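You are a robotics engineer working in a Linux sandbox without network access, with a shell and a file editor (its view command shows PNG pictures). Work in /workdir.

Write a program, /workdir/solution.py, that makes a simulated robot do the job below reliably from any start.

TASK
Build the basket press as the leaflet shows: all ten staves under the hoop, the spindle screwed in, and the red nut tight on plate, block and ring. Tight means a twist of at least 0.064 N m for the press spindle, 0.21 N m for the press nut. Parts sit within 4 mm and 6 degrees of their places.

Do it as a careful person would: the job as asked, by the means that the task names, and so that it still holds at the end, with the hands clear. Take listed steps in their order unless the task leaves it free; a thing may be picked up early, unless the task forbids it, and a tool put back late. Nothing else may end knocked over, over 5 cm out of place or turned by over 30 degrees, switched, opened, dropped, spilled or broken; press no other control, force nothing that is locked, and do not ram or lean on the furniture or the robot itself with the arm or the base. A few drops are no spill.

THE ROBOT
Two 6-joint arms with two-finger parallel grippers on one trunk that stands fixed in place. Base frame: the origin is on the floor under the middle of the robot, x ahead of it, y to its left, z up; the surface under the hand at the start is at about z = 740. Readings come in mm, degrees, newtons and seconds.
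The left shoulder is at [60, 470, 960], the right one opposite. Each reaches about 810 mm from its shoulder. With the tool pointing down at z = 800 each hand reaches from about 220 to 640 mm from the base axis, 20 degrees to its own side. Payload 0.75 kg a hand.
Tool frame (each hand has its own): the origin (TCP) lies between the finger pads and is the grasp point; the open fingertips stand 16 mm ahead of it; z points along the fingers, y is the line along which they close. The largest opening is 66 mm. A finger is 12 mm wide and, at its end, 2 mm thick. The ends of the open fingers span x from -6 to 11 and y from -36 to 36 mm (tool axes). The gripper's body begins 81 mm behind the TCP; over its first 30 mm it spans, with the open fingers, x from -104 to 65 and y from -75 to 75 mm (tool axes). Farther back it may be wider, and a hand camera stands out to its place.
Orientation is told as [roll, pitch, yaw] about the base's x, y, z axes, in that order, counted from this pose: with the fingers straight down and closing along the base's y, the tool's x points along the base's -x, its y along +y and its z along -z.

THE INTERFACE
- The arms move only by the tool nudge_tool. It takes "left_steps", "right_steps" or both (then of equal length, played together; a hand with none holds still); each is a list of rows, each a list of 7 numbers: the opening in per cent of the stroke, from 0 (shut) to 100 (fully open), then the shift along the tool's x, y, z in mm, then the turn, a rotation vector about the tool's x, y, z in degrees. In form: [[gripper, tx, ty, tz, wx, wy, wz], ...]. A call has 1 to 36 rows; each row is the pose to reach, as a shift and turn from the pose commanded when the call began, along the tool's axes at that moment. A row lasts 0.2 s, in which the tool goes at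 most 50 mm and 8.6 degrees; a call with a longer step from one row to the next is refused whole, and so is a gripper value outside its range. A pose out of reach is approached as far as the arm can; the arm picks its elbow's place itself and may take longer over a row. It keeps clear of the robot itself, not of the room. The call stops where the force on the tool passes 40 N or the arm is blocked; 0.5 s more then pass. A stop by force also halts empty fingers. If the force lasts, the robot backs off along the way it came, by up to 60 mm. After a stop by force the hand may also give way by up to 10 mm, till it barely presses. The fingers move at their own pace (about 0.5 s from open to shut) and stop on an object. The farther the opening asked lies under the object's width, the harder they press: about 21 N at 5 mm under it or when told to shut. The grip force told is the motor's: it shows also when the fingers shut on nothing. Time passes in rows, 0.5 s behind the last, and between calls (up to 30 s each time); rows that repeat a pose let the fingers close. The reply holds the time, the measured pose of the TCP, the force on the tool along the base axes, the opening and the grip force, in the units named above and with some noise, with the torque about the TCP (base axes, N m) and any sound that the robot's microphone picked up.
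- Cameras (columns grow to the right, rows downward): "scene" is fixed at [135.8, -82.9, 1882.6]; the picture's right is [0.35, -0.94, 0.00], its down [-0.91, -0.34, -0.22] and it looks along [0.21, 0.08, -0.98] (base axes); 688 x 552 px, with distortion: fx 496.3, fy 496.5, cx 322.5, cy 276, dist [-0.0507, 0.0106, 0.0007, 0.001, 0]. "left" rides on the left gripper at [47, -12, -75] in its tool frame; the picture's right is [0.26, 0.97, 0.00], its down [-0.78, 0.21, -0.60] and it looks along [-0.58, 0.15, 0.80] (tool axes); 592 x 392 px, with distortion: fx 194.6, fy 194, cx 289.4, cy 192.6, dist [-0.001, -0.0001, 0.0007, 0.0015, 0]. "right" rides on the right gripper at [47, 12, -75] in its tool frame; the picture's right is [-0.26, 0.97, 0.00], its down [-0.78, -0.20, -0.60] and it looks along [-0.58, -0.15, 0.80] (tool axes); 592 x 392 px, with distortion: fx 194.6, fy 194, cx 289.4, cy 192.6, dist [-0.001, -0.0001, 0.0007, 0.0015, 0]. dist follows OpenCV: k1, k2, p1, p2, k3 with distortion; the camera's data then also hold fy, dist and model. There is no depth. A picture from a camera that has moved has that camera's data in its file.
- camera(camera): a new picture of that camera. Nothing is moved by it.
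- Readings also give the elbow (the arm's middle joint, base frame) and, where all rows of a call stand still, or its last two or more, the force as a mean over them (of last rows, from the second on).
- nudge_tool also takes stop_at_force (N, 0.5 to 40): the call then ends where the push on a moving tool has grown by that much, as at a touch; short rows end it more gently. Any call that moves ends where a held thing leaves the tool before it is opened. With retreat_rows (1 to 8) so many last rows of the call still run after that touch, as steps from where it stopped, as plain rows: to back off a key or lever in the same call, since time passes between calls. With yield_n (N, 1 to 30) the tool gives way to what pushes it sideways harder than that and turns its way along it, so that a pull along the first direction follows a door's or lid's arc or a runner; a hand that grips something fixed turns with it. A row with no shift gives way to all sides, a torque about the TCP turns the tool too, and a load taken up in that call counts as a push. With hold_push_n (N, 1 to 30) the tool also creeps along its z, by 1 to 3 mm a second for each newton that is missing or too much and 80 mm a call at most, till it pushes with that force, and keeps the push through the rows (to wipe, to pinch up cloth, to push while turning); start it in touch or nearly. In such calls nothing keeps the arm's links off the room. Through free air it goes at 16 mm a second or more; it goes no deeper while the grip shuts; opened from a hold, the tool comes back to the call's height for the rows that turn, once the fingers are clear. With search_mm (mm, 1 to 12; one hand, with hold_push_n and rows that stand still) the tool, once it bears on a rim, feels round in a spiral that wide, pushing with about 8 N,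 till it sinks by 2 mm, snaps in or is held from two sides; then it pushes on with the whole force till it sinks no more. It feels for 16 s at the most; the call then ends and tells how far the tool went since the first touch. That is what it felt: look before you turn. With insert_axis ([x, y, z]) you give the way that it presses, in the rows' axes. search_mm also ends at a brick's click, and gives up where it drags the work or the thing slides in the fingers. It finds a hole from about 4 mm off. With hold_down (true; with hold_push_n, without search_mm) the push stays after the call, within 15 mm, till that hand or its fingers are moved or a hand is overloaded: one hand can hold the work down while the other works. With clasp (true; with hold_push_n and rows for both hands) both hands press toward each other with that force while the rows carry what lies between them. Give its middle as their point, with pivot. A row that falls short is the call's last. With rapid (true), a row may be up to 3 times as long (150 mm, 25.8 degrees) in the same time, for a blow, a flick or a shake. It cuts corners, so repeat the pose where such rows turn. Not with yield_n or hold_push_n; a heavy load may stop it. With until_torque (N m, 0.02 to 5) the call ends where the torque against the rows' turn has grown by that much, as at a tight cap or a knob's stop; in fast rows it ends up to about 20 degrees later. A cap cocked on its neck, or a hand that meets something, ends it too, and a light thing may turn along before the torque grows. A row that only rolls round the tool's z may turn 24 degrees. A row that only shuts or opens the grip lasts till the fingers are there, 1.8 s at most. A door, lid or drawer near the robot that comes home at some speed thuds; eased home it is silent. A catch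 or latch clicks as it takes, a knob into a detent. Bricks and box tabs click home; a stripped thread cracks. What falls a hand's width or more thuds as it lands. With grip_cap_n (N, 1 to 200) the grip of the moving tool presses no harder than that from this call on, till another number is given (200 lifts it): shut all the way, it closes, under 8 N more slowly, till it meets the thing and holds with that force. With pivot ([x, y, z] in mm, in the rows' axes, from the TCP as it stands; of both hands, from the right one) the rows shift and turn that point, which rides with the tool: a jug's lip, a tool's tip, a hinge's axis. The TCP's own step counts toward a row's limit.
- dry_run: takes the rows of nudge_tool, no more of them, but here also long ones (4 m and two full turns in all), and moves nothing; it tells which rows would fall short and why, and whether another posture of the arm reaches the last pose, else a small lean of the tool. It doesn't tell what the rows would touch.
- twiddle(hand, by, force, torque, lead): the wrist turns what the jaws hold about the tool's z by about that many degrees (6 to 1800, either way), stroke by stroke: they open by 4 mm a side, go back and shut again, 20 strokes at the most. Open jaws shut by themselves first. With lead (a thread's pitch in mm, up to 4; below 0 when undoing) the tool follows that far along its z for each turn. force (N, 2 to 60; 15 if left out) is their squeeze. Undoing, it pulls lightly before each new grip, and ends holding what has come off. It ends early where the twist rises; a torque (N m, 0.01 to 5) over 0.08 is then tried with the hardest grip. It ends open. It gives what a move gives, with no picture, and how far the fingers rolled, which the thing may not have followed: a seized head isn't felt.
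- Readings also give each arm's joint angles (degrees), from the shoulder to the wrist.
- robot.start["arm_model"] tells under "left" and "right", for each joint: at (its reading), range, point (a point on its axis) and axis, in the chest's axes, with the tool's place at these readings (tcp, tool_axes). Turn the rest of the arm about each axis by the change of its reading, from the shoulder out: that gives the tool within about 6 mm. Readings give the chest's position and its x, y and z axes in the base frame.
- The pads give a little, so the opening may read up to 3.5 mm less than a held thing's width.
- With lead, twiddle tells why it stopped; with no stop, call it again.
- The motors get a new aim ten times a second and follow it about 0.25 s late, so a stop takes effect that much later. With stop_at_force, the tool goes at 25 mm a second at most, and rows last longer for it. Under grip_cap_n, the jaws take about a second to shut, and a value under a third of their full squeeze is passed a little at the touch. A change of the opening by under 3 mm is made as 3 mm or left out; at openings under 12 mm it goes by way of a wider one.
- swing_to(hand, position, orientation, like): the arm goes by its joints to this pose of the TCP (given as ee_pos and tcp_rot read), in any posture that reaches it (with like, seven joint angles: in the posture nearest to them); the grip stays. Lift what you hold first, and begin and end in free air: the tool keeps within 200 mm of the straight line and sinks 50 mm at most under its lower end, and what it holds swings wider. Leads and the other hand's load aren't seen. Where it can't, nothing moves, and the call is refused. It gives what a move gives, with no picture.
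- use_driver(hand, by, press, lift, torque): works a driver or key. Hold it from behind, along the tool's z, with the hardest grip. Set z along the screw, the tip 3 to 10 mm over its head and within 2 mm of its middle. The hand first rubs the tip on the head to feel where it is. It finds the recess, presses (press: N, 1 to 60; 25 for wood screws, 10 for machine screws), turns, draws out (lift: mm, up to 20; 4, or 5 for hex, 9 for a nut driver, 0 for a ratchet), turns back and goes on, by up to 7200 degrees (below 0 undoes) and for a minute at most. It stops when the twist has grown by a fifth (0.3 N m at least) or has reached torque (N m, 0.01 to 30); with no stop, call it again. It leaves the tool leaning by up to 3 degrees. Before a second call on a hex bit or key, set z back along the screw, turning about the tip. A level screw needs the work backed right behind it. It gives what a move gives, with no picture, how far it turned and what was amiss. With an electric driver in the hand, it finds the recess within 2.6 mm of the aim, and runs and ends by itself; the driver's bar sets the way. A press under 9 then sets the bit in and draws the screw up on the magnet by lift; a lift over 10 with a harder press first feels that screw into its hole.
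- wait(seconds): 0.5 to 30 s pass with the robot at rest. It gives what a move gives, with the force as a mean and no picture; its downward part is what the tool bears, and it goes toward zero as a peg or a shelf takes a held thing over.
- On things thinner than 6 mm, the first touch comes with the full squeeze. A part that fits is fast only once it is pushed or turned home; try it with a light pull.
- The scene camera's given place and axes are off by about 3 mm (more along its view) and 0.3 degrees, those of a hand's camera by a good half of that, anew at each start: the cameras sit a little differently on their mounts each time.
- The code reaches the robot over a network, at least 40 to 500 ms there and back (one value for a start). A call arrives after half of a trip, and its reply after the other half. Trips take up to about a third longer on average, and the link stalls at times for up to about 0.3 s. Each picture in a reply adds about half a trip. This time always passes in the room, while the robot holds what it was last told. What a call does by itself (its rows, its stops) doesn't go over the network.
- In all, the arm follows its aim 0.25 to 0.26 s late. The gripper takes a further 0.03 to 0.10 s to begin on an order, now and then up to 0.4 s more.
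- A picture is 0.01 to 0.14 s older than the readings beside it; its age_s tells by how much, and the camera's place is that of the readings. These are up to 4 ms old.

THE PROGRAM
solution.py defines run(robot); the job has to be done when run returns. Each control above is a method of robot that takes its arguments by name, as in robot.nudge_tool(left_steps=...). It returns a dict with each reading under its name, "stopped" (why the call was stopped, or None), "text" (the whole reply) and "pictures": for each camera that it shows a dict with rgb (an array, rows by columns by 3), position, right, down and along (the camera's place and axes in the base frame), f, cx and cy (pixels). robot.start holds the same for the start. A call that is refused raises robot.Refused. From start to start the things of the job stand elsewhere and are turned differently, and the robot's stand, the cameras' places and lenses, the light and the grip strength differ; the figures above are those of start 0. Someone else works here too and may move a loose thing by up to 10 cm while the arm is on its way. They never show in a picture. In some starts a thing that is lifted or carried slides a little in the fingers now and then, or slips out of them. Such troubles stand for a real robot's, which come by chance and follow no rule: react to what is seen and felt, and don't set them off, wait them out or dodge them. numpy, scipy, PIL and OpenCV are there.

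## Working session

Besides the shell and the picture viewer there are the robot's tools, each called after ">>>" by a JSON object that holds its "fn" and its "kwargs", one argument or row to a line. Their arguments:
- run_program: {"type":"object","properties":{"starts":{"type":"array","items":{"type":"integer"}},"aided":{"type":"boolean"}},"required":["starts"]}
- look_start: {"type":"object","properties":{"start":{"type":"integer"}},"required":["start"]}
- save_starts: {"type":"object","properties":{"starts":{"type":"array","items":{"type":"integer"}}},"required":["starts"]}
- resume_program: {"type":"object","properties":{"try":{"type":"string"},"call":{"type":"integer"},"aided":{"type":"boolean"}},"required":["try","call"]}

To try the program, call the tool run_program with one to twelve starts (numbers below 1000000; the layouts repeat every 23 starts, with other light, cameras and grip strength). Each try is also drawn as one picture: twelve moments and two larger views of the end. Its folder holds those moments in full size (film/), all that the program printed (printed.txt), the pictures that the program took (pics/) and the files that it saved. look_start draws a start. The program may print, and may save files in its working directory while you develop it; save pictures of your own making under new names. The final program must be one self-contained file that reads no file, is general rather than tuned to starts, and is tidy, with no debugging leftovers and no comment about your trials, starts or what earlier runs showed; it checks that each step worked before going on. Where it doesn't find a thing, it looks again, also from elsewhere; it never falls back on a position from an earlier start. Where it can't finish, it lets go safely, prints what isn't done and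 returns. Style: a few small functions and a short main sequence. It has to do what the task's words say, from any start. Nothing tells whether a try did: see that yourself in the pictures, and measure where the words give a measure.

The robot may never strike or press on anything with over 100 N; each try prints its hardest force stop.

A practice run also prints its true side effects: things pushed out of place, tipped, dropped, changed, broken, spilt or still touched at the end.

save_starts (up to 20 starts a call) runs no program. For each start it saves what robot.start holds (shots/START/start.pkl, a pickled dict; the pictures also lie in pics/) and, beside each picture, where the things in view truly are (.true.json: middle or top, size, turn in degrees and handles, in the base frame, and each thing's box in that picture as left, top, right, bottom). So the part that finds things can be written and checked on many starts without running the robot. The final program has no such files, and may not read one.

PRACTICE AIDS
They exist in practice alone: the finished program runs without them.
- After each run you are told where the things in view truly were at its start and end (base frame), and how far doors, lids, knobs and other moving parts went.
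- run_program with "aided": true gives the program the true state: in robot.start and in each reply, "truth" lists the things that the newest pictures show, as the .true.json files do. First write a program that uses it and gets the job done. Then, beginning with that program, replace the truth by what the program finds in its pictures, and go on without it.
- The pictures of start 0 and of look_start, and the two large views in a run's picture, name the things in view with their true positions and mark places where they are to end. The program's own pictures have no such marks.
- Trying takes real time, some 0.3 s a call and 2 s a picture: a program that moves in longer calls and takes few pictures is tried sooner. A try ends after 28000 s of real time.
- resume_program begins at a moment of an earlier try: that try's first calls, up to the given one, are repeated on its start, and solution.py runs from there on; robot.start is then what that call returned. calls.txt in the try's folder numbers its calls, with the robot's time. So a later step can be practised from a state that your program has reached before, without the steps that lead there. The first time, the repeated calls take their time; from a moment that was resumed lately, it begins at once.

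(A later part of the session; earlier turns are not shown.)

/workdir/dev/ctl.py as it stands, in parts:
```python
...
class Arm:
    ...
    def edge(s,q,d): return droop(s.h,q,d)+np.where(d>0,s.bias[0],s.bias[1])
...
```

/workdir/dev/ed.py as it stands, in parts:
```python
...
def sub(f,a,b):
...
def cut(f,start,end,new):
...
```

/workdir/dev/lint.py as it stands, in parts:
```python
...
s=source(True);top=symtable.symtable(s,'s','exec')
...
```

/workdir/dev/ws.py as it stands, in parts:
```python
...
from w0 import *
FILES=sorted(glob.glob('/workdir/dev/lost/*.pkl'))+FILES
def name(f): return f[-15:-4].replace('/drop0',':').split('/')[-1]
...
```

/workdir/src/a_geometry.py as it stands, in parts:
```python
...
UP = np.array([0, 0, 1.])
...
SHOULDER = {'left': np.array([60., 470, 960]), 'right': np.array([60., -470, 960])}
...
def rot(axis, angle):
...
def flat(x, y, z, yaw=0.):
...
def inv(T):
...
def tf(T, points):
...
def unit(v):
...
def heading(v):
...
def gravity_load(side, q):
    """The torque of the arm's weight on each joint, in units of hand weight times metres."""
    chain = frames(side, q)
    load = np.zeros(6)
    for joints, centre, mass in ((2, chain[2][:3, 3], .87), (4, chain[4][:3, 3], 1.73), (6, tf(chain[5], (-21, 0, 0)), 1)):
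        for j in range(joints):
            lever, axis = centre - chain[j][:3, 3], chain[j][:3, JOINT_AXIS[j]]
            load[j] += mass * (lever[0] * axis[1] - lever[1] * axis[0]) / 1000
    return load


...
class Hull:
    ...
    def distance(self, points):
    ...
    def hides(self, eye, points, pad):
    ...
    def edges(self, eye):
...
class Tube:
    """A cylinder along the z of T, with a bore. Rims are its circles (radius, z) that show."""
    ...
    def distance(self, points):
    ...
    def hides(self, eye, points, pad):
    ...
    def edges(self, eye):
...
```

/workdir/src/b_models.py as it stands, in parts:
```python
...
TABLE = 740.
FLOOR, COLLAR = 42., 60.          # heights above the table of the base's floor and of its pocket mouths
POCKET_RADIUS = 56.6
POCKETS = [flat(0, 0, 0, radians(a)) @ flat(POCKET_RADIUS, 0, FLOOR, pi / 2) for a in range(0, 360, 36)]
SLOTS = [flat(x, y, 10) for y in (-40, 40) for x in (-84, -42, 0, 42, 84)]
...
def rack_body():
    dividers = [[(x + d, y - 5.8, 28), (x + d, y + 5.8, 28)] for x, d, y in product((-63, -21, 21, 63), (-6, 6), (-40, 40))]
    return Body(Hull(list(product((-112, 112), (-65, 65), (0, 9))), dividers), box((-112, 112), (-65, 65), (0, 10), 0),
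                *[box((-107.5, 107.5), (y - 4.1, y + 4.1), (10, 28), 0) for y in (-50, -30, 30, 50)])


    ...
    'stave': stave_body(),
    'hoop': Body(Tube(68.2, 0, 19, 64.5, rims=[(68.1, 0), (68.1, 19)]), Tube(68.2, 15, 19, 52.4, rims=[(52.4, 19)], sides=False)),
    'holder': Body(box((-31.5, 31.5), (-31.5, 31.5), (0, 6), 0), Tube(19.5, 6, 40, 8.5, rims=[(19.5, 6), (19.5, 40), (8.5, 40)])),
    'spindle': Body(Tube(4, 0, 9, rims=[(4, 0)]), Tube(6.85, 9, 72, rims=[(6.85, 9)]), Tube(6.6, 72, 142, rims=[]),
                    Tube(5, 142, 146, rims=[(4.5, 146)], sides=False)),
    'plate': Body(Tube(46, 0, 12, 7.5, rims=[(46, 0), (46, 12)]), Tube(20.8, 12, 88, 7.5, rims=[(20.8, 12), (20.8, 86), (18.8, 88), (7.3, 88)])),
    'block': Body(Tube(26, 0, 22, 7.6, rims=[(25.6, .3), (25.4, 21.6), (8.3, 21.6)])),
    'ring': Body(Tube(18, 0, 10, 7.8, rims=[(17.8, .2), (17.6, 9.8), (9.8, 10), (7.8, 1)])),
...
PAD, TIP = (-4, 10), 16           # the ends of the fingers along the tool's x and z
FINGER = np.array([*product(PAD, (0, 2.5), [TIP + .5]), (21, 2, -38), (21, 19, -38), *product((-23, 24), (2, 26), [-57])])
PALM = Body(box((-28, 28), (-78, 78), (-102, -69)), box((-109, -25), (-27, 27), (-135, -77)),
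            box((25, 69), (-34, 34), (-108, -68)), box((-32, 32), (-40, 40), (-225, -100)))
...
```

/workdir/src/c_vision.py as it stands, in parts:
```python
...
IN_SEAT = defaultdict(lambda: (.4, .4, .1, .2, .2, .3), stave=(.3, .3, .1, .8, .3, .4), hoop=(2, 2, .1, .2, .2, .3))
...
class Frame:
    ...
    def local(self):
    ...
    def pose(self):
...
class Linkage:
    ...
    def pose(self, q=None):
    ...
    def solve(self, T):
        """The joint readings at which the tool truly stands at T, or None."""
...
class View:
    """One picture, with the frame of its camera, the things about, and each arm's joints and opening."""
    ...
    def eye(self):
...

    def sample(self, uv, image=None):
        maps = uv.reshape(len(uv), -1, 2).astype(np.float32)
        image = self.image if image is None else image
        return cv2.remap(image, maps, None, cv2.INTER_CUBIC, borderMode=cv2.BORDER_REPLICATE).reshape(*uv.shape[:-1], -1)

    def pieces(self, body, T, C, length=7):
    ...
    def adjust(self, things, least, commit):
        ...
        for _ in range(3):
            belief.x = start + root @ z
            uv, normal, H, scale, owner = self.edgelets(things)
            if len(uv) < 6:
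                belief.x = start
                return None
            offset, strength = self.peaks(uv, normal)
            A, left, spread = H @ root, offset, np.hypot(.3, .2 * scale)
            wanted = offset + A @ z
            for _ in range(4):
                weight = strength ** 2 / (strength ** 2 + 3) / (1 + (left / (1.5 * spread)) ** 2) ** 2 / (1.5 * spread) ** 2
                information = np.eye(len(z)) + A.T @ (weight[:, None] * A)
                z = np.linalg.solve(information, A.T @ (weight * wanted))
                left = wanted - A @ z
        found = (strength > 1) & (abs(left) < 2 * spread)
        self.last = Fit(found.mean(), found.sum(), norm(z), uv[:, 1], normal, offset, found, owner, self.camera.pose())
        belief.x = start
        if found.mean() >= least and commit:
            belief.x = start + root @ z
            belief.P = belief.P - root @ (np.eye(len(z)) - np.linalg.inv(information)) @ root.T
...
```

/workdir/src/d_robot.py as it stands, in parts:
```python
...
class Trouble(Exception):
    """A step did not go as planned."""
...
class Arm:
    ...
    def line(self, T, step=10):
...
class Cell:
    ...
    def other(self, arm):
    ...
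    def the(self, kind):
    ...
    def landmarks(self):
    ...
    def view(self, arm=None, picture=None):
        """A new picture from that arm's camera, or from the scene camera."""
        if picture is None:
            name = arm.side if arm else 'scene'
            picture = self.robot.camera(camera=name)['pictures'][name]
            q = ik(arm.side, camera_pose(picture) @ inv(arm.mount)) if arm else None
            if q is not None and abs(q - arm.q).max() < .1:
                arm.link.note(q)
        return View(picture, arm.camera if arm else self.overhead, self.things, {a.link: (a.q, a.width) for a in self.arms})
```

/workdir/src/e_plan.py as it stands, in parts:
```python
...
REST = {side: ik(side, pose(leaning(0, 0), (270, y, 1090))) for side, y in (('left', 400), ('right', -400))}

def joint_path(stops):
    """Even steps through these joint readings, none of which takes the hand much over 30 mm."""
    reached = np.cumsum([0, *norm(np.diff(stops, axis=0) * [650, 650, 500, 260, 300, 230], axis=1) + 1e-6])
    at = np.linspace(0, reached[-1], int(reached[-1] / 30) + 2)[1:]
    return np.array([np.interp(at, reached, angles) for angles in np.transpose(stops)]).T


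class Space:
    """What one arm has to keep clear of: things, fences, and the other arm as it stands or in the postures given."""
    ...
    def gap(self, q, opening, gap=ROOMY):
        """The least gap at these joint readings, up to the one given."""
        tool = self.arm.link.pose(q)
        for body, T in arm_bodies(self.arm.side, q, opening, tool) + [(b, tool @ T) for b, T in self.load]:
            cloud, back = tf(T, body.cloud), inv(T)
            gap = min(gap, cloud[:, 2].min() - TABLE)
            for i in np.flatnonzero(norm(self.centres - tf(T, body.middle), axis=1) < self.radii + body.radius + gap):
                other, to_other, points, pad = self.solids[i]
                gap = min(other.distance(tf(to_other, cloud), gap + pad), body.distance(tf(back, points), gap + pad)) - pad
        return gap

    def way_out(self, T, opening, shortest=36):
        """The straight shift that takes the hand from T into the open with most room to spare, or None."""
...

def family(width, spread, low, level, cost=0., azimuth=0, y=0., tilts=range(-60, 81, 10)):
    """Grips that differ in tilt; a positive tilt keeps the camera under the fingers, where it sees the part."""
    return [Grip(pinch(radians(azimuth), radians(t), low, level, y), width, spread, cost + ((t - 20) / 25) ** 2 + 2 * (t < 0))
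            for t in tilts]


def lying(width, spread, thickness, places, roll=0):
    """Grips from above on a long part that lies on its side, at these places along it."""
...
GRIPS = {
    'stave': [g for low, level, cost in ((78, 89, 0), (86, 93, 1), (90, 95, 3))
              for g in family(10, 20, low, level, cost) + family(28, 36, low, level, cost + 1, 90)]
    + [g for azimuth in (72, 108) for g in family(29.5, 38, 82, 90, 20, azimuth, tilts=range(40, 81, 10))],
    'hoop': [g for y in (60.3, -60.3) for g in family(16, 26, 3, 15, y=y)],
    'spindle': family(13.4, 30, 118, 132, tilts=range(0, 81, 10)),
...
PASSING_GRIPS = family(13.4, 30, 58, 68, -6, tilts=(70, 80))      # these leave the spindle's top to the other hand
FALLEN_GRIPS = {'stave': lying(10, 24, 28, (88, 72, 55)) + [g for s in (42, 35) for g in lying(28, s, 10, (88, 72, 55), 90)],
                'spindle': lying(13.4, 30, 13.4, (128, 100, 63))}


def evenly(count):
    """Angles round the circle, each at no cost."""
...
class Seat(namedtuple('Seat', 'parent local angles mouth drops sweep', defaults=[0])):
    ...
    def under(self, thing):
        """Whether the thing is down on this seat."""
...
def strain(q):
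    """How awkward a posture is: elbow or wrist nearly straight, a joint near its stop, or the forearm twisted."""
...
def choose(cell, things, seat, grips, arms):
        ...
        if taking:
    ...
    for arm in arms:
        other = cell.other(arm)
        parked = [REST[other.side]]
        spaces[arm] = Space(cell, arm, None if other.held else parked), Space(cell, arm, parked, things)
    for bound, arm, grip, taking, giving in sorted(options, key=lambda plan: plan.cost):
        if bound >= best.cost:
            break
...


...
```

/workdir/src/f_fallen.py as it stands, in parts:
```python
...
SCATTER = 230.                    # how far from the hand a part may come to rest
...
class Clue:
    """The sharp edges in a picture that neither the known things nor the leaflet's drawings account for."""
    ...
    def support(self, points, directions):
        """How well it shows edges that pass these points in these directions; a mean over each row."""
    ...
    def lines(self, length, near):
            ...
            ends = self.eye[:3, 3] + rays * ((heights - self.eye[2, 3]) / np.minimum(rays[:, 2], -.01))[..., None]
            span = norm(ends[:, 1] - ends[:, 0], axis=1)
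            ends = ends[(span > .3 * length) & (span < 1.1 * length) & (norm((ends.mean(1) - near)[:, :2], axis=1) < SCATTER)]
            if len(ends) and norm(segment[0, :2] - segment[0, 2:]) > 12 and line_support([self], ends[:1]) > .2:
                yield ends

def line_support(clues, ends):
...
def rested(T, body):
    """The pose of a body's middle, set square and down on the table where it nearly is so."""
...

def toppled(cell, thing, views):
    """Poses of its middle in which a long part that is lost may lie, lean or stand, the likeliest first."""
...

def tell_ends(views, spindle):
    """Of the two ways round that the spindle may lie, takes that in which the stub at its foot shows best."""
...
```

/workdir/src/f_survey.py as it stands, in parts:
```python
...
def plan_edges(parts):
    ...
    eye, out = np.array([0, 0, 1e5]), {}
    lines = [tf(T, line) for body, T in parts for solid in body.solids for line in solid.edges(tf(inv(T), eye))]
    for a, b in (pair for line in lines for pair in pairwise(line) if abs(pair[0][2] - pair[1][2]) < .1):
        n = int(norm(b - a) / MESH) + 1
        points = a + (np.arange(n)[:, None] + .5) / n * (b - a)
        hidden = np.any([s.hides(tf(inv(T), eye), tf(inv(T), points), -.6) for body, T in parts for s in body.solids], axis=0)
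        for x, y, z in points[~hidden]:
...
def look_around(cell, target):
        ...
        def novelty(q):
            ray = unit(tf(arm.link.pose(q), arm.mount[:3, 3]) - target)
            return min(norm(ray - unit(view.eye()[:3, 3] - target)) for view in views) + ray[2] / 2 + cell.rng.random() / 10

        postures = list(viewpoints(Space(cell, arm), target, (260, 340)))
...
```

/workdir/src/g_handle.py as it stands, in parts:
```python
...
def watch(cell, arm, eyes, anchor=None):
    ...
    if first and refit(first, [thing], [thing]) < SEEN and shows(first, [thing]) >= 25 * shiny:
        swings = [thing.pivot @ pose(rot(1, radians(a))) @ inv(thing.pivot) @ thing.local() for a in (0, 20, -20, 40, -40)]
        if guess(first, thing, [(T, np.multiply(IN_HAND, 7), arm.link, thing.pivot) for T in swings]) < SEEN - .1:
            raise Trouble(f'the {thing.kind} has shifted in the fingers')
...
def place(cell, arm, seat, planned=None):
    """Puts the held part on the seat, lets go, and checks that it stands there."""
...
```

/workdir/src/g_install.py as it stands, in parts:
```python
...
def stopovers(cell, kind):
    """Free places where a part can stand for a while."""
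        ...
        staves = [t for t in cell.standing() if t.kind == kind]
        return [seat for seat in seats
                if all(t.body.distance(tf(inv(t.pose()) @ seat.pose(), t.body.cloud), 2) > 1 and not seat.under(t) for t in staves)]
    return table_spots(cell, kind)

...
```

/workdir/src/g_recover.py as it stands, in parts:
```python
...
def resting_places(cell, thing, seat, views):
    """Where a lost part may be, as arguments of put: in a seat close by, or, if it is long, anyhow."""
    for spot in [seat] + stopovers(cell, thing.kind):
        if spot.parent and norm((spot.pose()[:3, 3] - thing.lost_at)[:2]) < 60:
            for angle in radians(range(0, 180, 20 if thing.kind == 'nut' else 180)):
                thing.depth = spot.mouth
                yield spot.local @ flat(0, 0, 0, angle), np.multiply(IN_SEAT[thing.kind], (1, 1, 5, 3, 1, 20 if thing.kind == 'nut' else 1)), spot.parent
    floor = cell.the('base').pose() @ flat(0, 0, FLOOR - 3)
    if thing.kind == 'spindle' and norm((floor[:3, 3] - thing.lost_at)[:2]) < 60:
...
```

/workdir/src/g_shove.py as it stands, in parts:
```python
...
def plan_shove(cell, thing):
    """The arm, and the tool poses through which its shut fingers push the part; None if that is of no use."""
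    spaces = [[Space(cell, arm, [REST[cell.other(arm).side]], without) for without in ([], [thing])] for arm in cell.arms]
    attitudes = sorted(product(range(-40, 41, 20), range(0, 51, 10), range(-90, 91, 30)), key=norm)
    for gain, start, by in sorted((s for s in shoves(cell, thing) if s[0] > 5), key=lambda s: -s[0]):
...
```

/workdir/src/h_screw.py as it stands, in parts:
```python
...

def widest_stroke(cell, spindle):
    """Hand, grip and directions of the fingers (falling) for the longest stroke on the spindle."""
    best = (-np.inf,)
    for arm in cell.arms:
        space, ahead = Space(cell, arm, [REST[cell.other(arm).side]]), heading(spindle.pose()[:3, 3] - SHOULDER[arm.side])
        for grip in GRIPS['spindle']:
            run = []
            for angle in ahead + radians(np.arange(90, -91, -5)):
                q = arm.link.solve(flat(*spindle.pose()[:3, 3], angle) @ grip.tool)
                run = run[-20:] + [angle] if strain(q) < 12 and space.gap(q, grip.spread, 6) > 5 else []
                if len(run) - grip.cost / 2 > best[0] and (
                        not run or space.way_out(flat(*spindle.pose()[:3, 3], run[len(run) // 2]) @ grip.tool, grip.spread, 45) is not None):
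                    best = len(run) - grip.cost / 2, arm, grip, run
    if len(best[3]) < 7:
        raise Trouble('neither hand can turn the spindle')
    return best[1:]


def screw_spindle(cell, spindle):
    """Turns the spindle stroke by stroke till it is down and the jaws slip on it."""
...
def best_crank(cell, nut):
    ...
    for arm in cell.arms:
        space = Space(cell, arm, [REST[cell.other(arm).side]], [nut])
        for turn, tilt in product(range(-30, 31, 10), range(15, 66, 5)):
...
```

```bash
cd /workdir && export OMP_NUM_THREADS=1 OPENBLAS_NUM_THREADS=1 && cp -r src /tmp/src_bak_8 && cat > /tmp/e4.py <<'E'
import sys;sys.path.insert(0,'/workdir/dev')
from ed import *
sub('a_geometry.py','''    load = np.zeros(6)
    for joints, centre, mass in ((2, chain[2][:3, 3], .87), (4, chain[4][:3, 3], 1.73), (6, tf(chain[5], (-21, 0, 0)), 1)):
''','''    elbow, wrist, hand, load = chain[2][:3, 3], chain[4][:3, 3], tf(chain[5], (-21, 0, 0)), np.zeros(6)
    for joints, centre, mass in ((2, elbow, .87), (4, wrist, 1.73), (6, hand, 1)):
''')
sub('b_models.py','''POCKET_RADIUS = 56.6
POCKETS = [flat(0, 0, 0, radians(a)) @ flat(POCKET_RADIUS, 0, FLOOR, pi / 2)''','''POCKETS = [flat(0, 0, 0, radians(a)) @ flat(56.6, 0, FLOOR, pi / 2)''')
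sub('b_models.py','''    dividers = [[(x + d, y - 5.8, 28), (x + d, y + 5.8, 28)] for x, d, y in product((-63, -21, 21, 63), (-6, 6), (-40, 40))]
''','''    dividers = [[(x + d, y - 5.8, 28), (x + d, y + 5.8, 28)]
                for x, d, y in product((-63, -21, 21, 63), (-6, 6), (-40, 40))]
''')
sub('b_models.py','(68.1, 19)]), Tube(68.2, 15','(68.1, 19)]),\n                 Tube(68.2, 15')
sub('b_models.py','(0, 6), 0), Tube(19.5','(0, 6), 0),\n                   Tube(19.5')
sub('b_models.py','(46, 12)]), Tube(20.8','(46, 12)]),\n                  Tube(20.8')
sub('b_models.py','(21, 19, -38), *product','(21, 19, -38),\n                   *product')
sub('c_vision.py','''        image = self.image if image is None else image
        return cv2.remap(image, maps, None, cv2.INTER_CUBIC, borderMode=cv2.BORDER_REPLICATE).reshape(*uv.shape[:-1], -1)
''','''        colours = cv2.remap(self.image, maps, None, cv2.INTER_CUBIC, borderMode=cv2.BORDER_REPLICATE)
        return colours.reshape(*uv.shape[:-1], -1)
''')
sub('c_vision.py','def sample(self, uv, image=None):','def sample(self, uv):')
sub('c_vision.py','''            wanted = offset + A @ z
            for _ in range(4):
                weight = strength ** 2 / (strength ** 2 + 3) / (1 + (left / (1.5 * spread)) ** 2) ** 2 / (1.5 * spread) ** 2
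''','''            wanted, trust = offset + A @ z, strength ** 2 / (strength ** 2 + 3) / (1.5 * spread) ** 2
            for _ in range(4):
                weight = trust / (1 + (left / (1.5 * spread)) ** 2) ** 2
''')
sub('d_robot.py','''        return View(picture, arm.camera if arm else self.overhead, self.things, {a.link: (a.q, a.width) for a in self.arms})''','''        stances = {each.link: (each.q, each.width) for each in self.arms}
        return View(picture, arm.camera if arm else self.overhead, self.things, stances)''')
sub('e_plan.py','''                gap = min(other.distance(tf(to_other, cloud), gap + pad), body.distance(tf(back, points), gap + pad)) - pad
''','''                limit = gap + pad
                gap = min(other.distance(tf(to_other, cloud), limit), body.distance(tf(back, points), limit)) - pad
''')
sub('e_plan.py','''width, spread, cost + ((t - 20) / 25) ** 2 + 2 * (t < 0))
            for t in tilts]''','''width, spread,
                 cost + ((t - 20) / 25) ** 2 + 2 * (t < 0)) for t in tilts]''')
sub('e_plan.py','''FALLEN_GRIPS = {'stave': lying(10, 24, 28, (88, 72, 55)) + [g for s in (42, 35) for g in lying(28, s, 10, (88, 72, 55), 90)],
                'spindle': lying(13.4, 30, 13.4, (128, 100, 63))}''','''FALLEN_GRIPS = {
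    'stave': lying(10, 24, 28, (88, 72, 55)) + [g for s in (42, 35) for g in lying(28, s, 10, (88, 72, 55), 90)],
    'spindle': lying(13.4, 30, 13.4, (128, 100, 63)),
}''')
sub('f_fallen.py','''            span = norm(ends[:, 1] - ends[:, 0], axis=1)
            ends = ends[(span > .3 * length) & (span < 1.1 * length) & (norm((ends.mean(1) - near)[:, :2], axis=1) < SCATTER)]
''','''            span, away = norm(ends[:, 1] - ends[:, 0], axis=1), norm((ends.mean(1) - near)[:, :2], axis=1)
            ends = ends[(span > .3 * length) & (span < 1.1 * length) & (away < SCATTER)]
''')
cut('f_fallen.py','def toppled(','def tell_ends(','''def likeliest(clues, size, turns, middles, count):
    """Of these poses of a bar of that size, the few whose edges show best and that can be at rest, with their merit."""
    sides = list(product((-.5, .5), (-.5, .5), np.linspace(-.44, .44, 7)))
    ends = list(product((-.25, .25), (-.5, .5), (-.48, .48)))
    axes, directions = turns.as_matrix().swapaxes(1, 2), np.array([UP] * len(sides) + [(1, 0, 0)] * len(ends))
    points = (np.array(sides + ends) * size) @ axes + middles[:, None]
    up, floating = axes[..., 2], points[..., 2].min(1) - TABLE
    unrest = .4 * abs(up[:, 0] * up[:, 1]) + .4 * np.minimum(abs(up[:, 2]), .1)
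    unrest += .01 * np.minimum(abs(floating), 4 - floating.clip(None, 0))
    merit = np.mean([clue.support(points, directions @ axes) for clue in clues], axis=0) - unrest
    order = np.argsort(-merit)[:count]
    return merit[order], turns[order], middles[order]


def rough_places(clues, size, near):
    """For each of the best straight edges in the pictures, the likeliest pose of a bar that has it for an edge."""
    corners, lines = np.tile(np.multiply([(-.5, -.5, 0)] * 2 + [(-.5, .5, 0)] * 2, size), (24, 1)), []
    for ends in (ends for clue in clues for ends in clue.lines(size[2], near)):
        merit = line_support(clues, ends) * norm(ends[:, 1] - ends[:, 0], axis=1) ** .5
        lines += [(merit[i], ends[i]) for i in np.argsort(-merit)[:2]]
    for _, (a, b) in sorted(lines, key=lambda line: -line[0])[:200]:
        way = unit(b - a)
        rolls = Rotation.from_euler('zyz', [(r, np.arccos(way[2]), heading(way)) for r in evenly(24) for _ in range(4)])
        middles = np.tile([a + way * size[2] / 2, b - way * size[2] / 2], (48, 1))
        yield likeliest(clues, size, rolls, middles + rolls.apply(corners), 1)


def toppled(cell, thing, views):
    """Poses of its middle in which a long part that is lost may lie, lean or stand, the likeliest first."""
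    others, size = [t for t in cell.landmarks() if t is not thing], thing.body.high - thing.body.low
    clues, rng, tried = [Clue(view, others, cell.the('leaflet')) for view in views], np.random.default_rng(0), []
    solids = [(t.body, t.pose()) for t in others] + cell.fences
    for merit, turns, middles in sorted(rough_places(clues, size, thing.lost_at), key=lambda place: -place[0][0]):
        T = pose(turns[0].as_matrix(), middles[0]) @ pose(p=-thing.body.middle)
        if len(tried) < 40 and all(body.distance(tf(inv(at) @ T, thing.body.cloud), 1) > -6 for body, at in solids):
            for spread in (2, 1.5, 1, .7, .5):
                i = rng.integers(len(turns), size=150)
                shift, turn = np.hsplit(spread * rng.normal(size=(150, 6)) * (1, 1, 3, .02, .02, .12), 2)
                turns, middles = turns[i] * Rotation.from_rotvec(turn), middles[i] + turns[i].apply(shift)
                merit, turns, middles = likeliest(clues, size, turns, middles, 5)
            tried.append((merit[0], pose(turns[0].as_matrix(), middles[0])))
    tried.sort(key=lambda trial: -trial[0])
    for i, (merit, T) in enumerate(tried):
        if all(norm(T[:3, 3] - better[:3, 3]) > 6 for _, better in tried[:i]):
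            thing.merit = merit  #dbg
            yield rested(T, thing.body)


''')
sub('f_survey.py','''    lines = [tf(T, line) for body, T in parts for solid in body.solids for line in solid.edges(tf(inv(T), eye))]
''','''    solids = [(solid, T) for body, T in parts for solid in body.solids]
    lines = [tf(T, line) for solid, T in solids for line in solid.edges(tf(inv(T), eye))]
''')
sub('f_survey.py','''[s.hides(tf(inv(T), eye), tf(inv(T), points), -.6) for body, T in parts for s in body.solids], axis=0)''','''[solid.hides(tf(inv(T), eye), tf(inv(T), points), -.6) for solid, T in solids], axis=0)''')
sub('f_survey.py','''            return min(norm(ray - unit(view.eye()[:3, 3] - target)) for view in views) + ray[2] / 2 + cell.rng.random() / 10
''','''            apart = min(norm(ray - unit(view.eye()[:3, 3] - target)) for view in views)
            return apart + ray[2] / 2 + cell.rng.random() / 10
''')
sub('g_handle.py','''        swings = [thing.pivot @ pose(rot(1, radians(a))) @ inv(thing.pivot) @ thing.local() for a in (0, 20, -20, 40, -40)]
''','''        hanging = inv(thing.pivot) @ thing.local()
        swings = [thing.pivot @ pose(rot(1, radians(a))) @ hanging for a in (0, 20, -20, 40, -40)]
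''')
sub('g_install.py','''        return [seat for seat in seats
                if all(t.body.distance(tf(inv(t.pose()) @ seat.pose(), t.body.cloud), 2) > 1 and not seat.under(t) for t in staves)]
''','''        return [seat for seat in seats if not any(
            seat.under(t) or t.body.distance(tf(inv(t.pose()) @ seat.pose(), t.body.cloud), 2) <= 1 for t in staves)]
''')
sub('g_recover.py','''    for spot in [seat] + stopovers(cell, thing.kind):
        if spot.parent and norm((spot.pose()[:3, 3] - thing.lost_at)[:2]) < 60:
            for angle in radians(range(0, 180, 20 if thing.kind == 'nut' else 180)):
                thing.depth = spot.mouth
                yield spot.local @ flat(0, 0, 0, angle), np.multiply(IN_SEAT[thing.kind], (1, 1, 5, 3, 1, 20 if thing.kind == 'nut' else 1)), spot.parent
''','''    winged = thing.kind == 'nut'
    sigma = np.multiply(IN_SEAT[thing.kind], (1, 1, 5, 3, 1, 20 if winged else 1))
    for spot in [seat] + stopovers(cell, thing.kind):
        if spot.parent and norm((spot.pose()[:3, 3] - thing.lost_at)[:2]) < 60:
            for angle in radians(range(0, 180, 20 if winged else 180)):
                thing.depth = spot.mouth
                yield spot.local @ flat(0, 0, 0, angle), sigma, spot.parent
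''')
sub('g_shove.py','''    spaces = [[Space(cell, arm, [REST[cell.other(arm).side]], without) for without in ([], [thing])] for arm in cell.arms]
''','''    spaces = [[Space(cell, arm, cell.parked(arm), without) for without in ([], [thing])] for arm in cell.arms]
''')
sub('g_shove.py','cell.parked(arm)','other_at_rest(cell, arm)')
sub('h_screw.py','Space(cell, arm, [REST[cell.other(arm).side]], [nut])','Space(cell, arm, other_at_rest(cell, arm), [nut])')
cut('h_screw.py','def widest_stroke(','def screw_spindle(','''def widest_stroke(cell, spindle):
    """Hand, grip and directions of the fingers (falling) for the longest stroke on the spindle."""
    best, foot = (-np.inf,), spindle.pose()[:3, 3]
    for arm in cell.arms:
        space, ahead = Space(cell, arm, other_at_rest(cell, arm)), heading(foot - SHOULDER[arm.side])
        for grip in GRIPS['spindle']:
            angles = []
            for angle in ahead + radians(np.arange(90, -91, -5)):
                q = arm.link.solve(flat(*foot, angle) @ grip.tool)
                angles = angles[-20:] + [angle] if strain(q) < 12 and space.gap(q, grip.spread, 6) > 5 else []
                merit, middle = len(angles) - grip.cost / 2, flat(*foot, (angles or [0])[len(angles) // 2]) @ grip.tool
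                if merit > best[0] and (not angles or space.way_out(middle, grip.spread, 45) is not None):
                    best = merit, arm, grip, angles
    if len(best[3]) < 7:
        raise Trouble('neither hand can turn the spindle')
    return best[1:]


''')
sub('e_plan.py','''        other = cell.other(arm)
        parked = [REST[other.side]]
        spaces[arm] = Space(cell, arm, None if other.held else parked), Space(cell, arm, parked, things)
''','''        parked = other_at_rest(cell, arm)
        spaces[arm] = Space(cell, arm, None if cell.other(arm).held else parked), Space(cell, arm, parked, things)
''')
sub('e_plan.py','''def joint_path(''','''def other_at_rest(cell, arm):
    return [REST[cell.other(arm).side]]


def joint_path(''')
E
python3 /tmp/e4.py; python3 dev/lint.py;  grep -n '.\{121,\}' src/*.py | grep -v '#dbg' | cut -c1-230; grep -n "sample(" src/*.py | cut -c1-140; (python3 dev/ws.py 0 1 43_ 40_ > /tmp/ws_new.txt; mv src /tmp/src_new; cp -r /tmp/src_bak_8 src; python3 dev/ws.py 0 1 43_ 40_ > /tmp/ws_old.txt; rm -r src; mv /tmp/src_new src); cat /tmp/ws_new.txt; echo; cat /tmp/ws_old.txt; python3 dev/lint.py
```

```text
undefined set()
unused {'run'}
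unused methods []
2319 lines; over 120: 0
src/c_vision.py:197:    def sample(self, uv):
src/c_vision.py:252:        colour = self.sample(uv[:, :, None] + s[:, None] * normal[:, None, None]).mean(1)
src/f_survey.py:31:    return edge_field(view.sample(uv)) * view.inside(uv)
40_339 [70] 27/64*2 25/49~ 19/38~ 18/34~ 16/28 15/35~ 16s
40_481 [90] 20/65*4 14/22 13/19 12/32 12/27 11/20 13s
40_533 [90] 40/78*3 34/63~ 23/35 22/20 20/35~ 18/23 16s
43_266 [90] 18/74*2 17/26 15/25 15/28 14/26 13/16 15s
43_302 [90, 82] 41/75*0 32/48~ 29/64*5 24/34~ 24/39~ 21/45~ 16s
43_371 [90, 82, 77] 29/72*2 21/66~ 17/49~ 17/43 12/21 12/31 20s
43_422 [90, 97, 82, 77] 17/54~ 17/78*1 17/62~ 15/41~ 15/15 15/26 15s

40_339 [70] 27/64*2 25/49~ 19/38~ 18/34~ 16/28 15/35~ 12s
40_481 [90] 20/65*4 14/22 13/19 12/32 12/27 11/20 13s
40_533 [90] 40/78*3 34/63~ 23/35 22/20 20/35~ 18/23 13s
43_266 [90] 18/74*2 17/26 15/25 15/28 14/26 13/16 14s
43_302 [90, 82] 41/75*0 32/48~ 29/64*5 24/34~ 24/39~ 21/45~ 17s
43_371 [90, 82, 77] 29/72*2 21/66~ 17/49~ 17/43 12/21 12/31 18s
43_422 [90, 97, 82, 77] 17/54~ 17/78*1 17/62~ 15/41~ 15/15 15/26 16s
undefined set()
unused {'run'}
unused methods []
2319 lines; over 120: 0
```

```bash
cd /workdir; ls; ls src dev; wc -l src/*; export OMP_NUM_THREADS=1 OPENBLAS_NUM_THREADS=1; python3 dev/build.py; python3 dev/lint.py
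```

```text
dev
pics
runs
shots
solution.py
src
start0
view
dev:
B0.pkl
C0.pkl
V.pkl
V2.pkl
__pycache__
ba.py
ba2.py
ba3.py
basepos.py
body.py
build.py
cov.py
crop.py
ctl.py
ctl2.py
dims.py
dims2.py
drift.py
dry.py
ed.py
exp.py
fake.py
falls.py
g1.py
g2.py
g3.py
grab.py
kin.py
lean.py
lean2.py
lean3.py
lib.py
lint.py
logbot.py
lost
mont.py
mont2.py
moved.py
moves.py
o.py
places.json
rd.py
rep.py
replay.py
rob.py
scenes.py
sheet.py
short.py
sv.py
t1.py
t10.py
t11.py
t12.py
t13.py
t14.py
t15.py
t16.py
t17.py
t18.py
t19.py
t2.py
t20.py
t21.py
t22.py
t3.py
t4.py
t5.py
t6.py
t7.py
t8.py
t9.py
tab.py
tail.py
tilt.py
track.py
tries.py
tune.py
tune2.py
u1.py
u2.py
u3.py
u4.py
u5.py
u6.py
u7.py
u8.py
u9.py
v1.py
v2.py
vis.py
w0.py
w1.py
w2.py
w3.py
w4.py
wp.py
ws.py
x_body.py
x_centre.py
x_drop.py
x_one.py
x_slip.py
y1.py
y10.py
y11.py
y12.py
y2.py
y3.py
y4.py
y5.py
y6.py
y7.py
y8.py
y9.py

src:
a_geometry.py
b_models.py
c_vision.py
d_robot.py
e_plan.py
e_travel.py
f_fallen.py
f_survey.py
g_handle.py
g_install.py
g_recover.py
g_shove.py
h_screw.py
i_main.py
   224 src/a_geometry.py
    89 src/b_models.py
   381 src/c_vision.py
   185 src/d_robot.py
   294 src/e_plan.py
    56 src/e_travel.py
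   126 src/f_fallen.py
   163 src/f_survey.py
   249 src/g_handle.py
   111 src/g_install.py
   104 src/g_recover.py
    62 src/g_shove.py
   165 src/h_screw.py
   126 src/i_main.py
  2335 total
2480 lines
undefined set()
unused {'run'}
unused methods []
2319 lines; over 120: 0
```

```bash
cd /workdir; export OMP_NUM_THREADS=1 OPENBLAS_NUM_THREADS=1; time python3 dev/dry.py 2 2>&1 | tail -30
```

```text
2 calls 655 cpu 95 #0  L10e/t50 #4  L4e/t20 #3  L2/t20 #1  L1/t30 #2  L2/t20 #9  L2/t20>485,35 R4/t50 #8  L2/t20>485,35 R2/t40 #7  L2/t40 #6  L1/t30 #5  L2/t20 hoop R10/w16/t40/d8 spindle R2/w13/t70>380,0 spindle L1/w13/t40 strokes left 100 L0/w13/t40 plate R9/w42/t50/d28 block R7/w52/t40/d3 ring R7/w36/t40/d8 nut L2/w30/t30 crank left [-42.07  40.  ]
real	1m35.422s
user	1m35.216s
sys	0m0.164s
```

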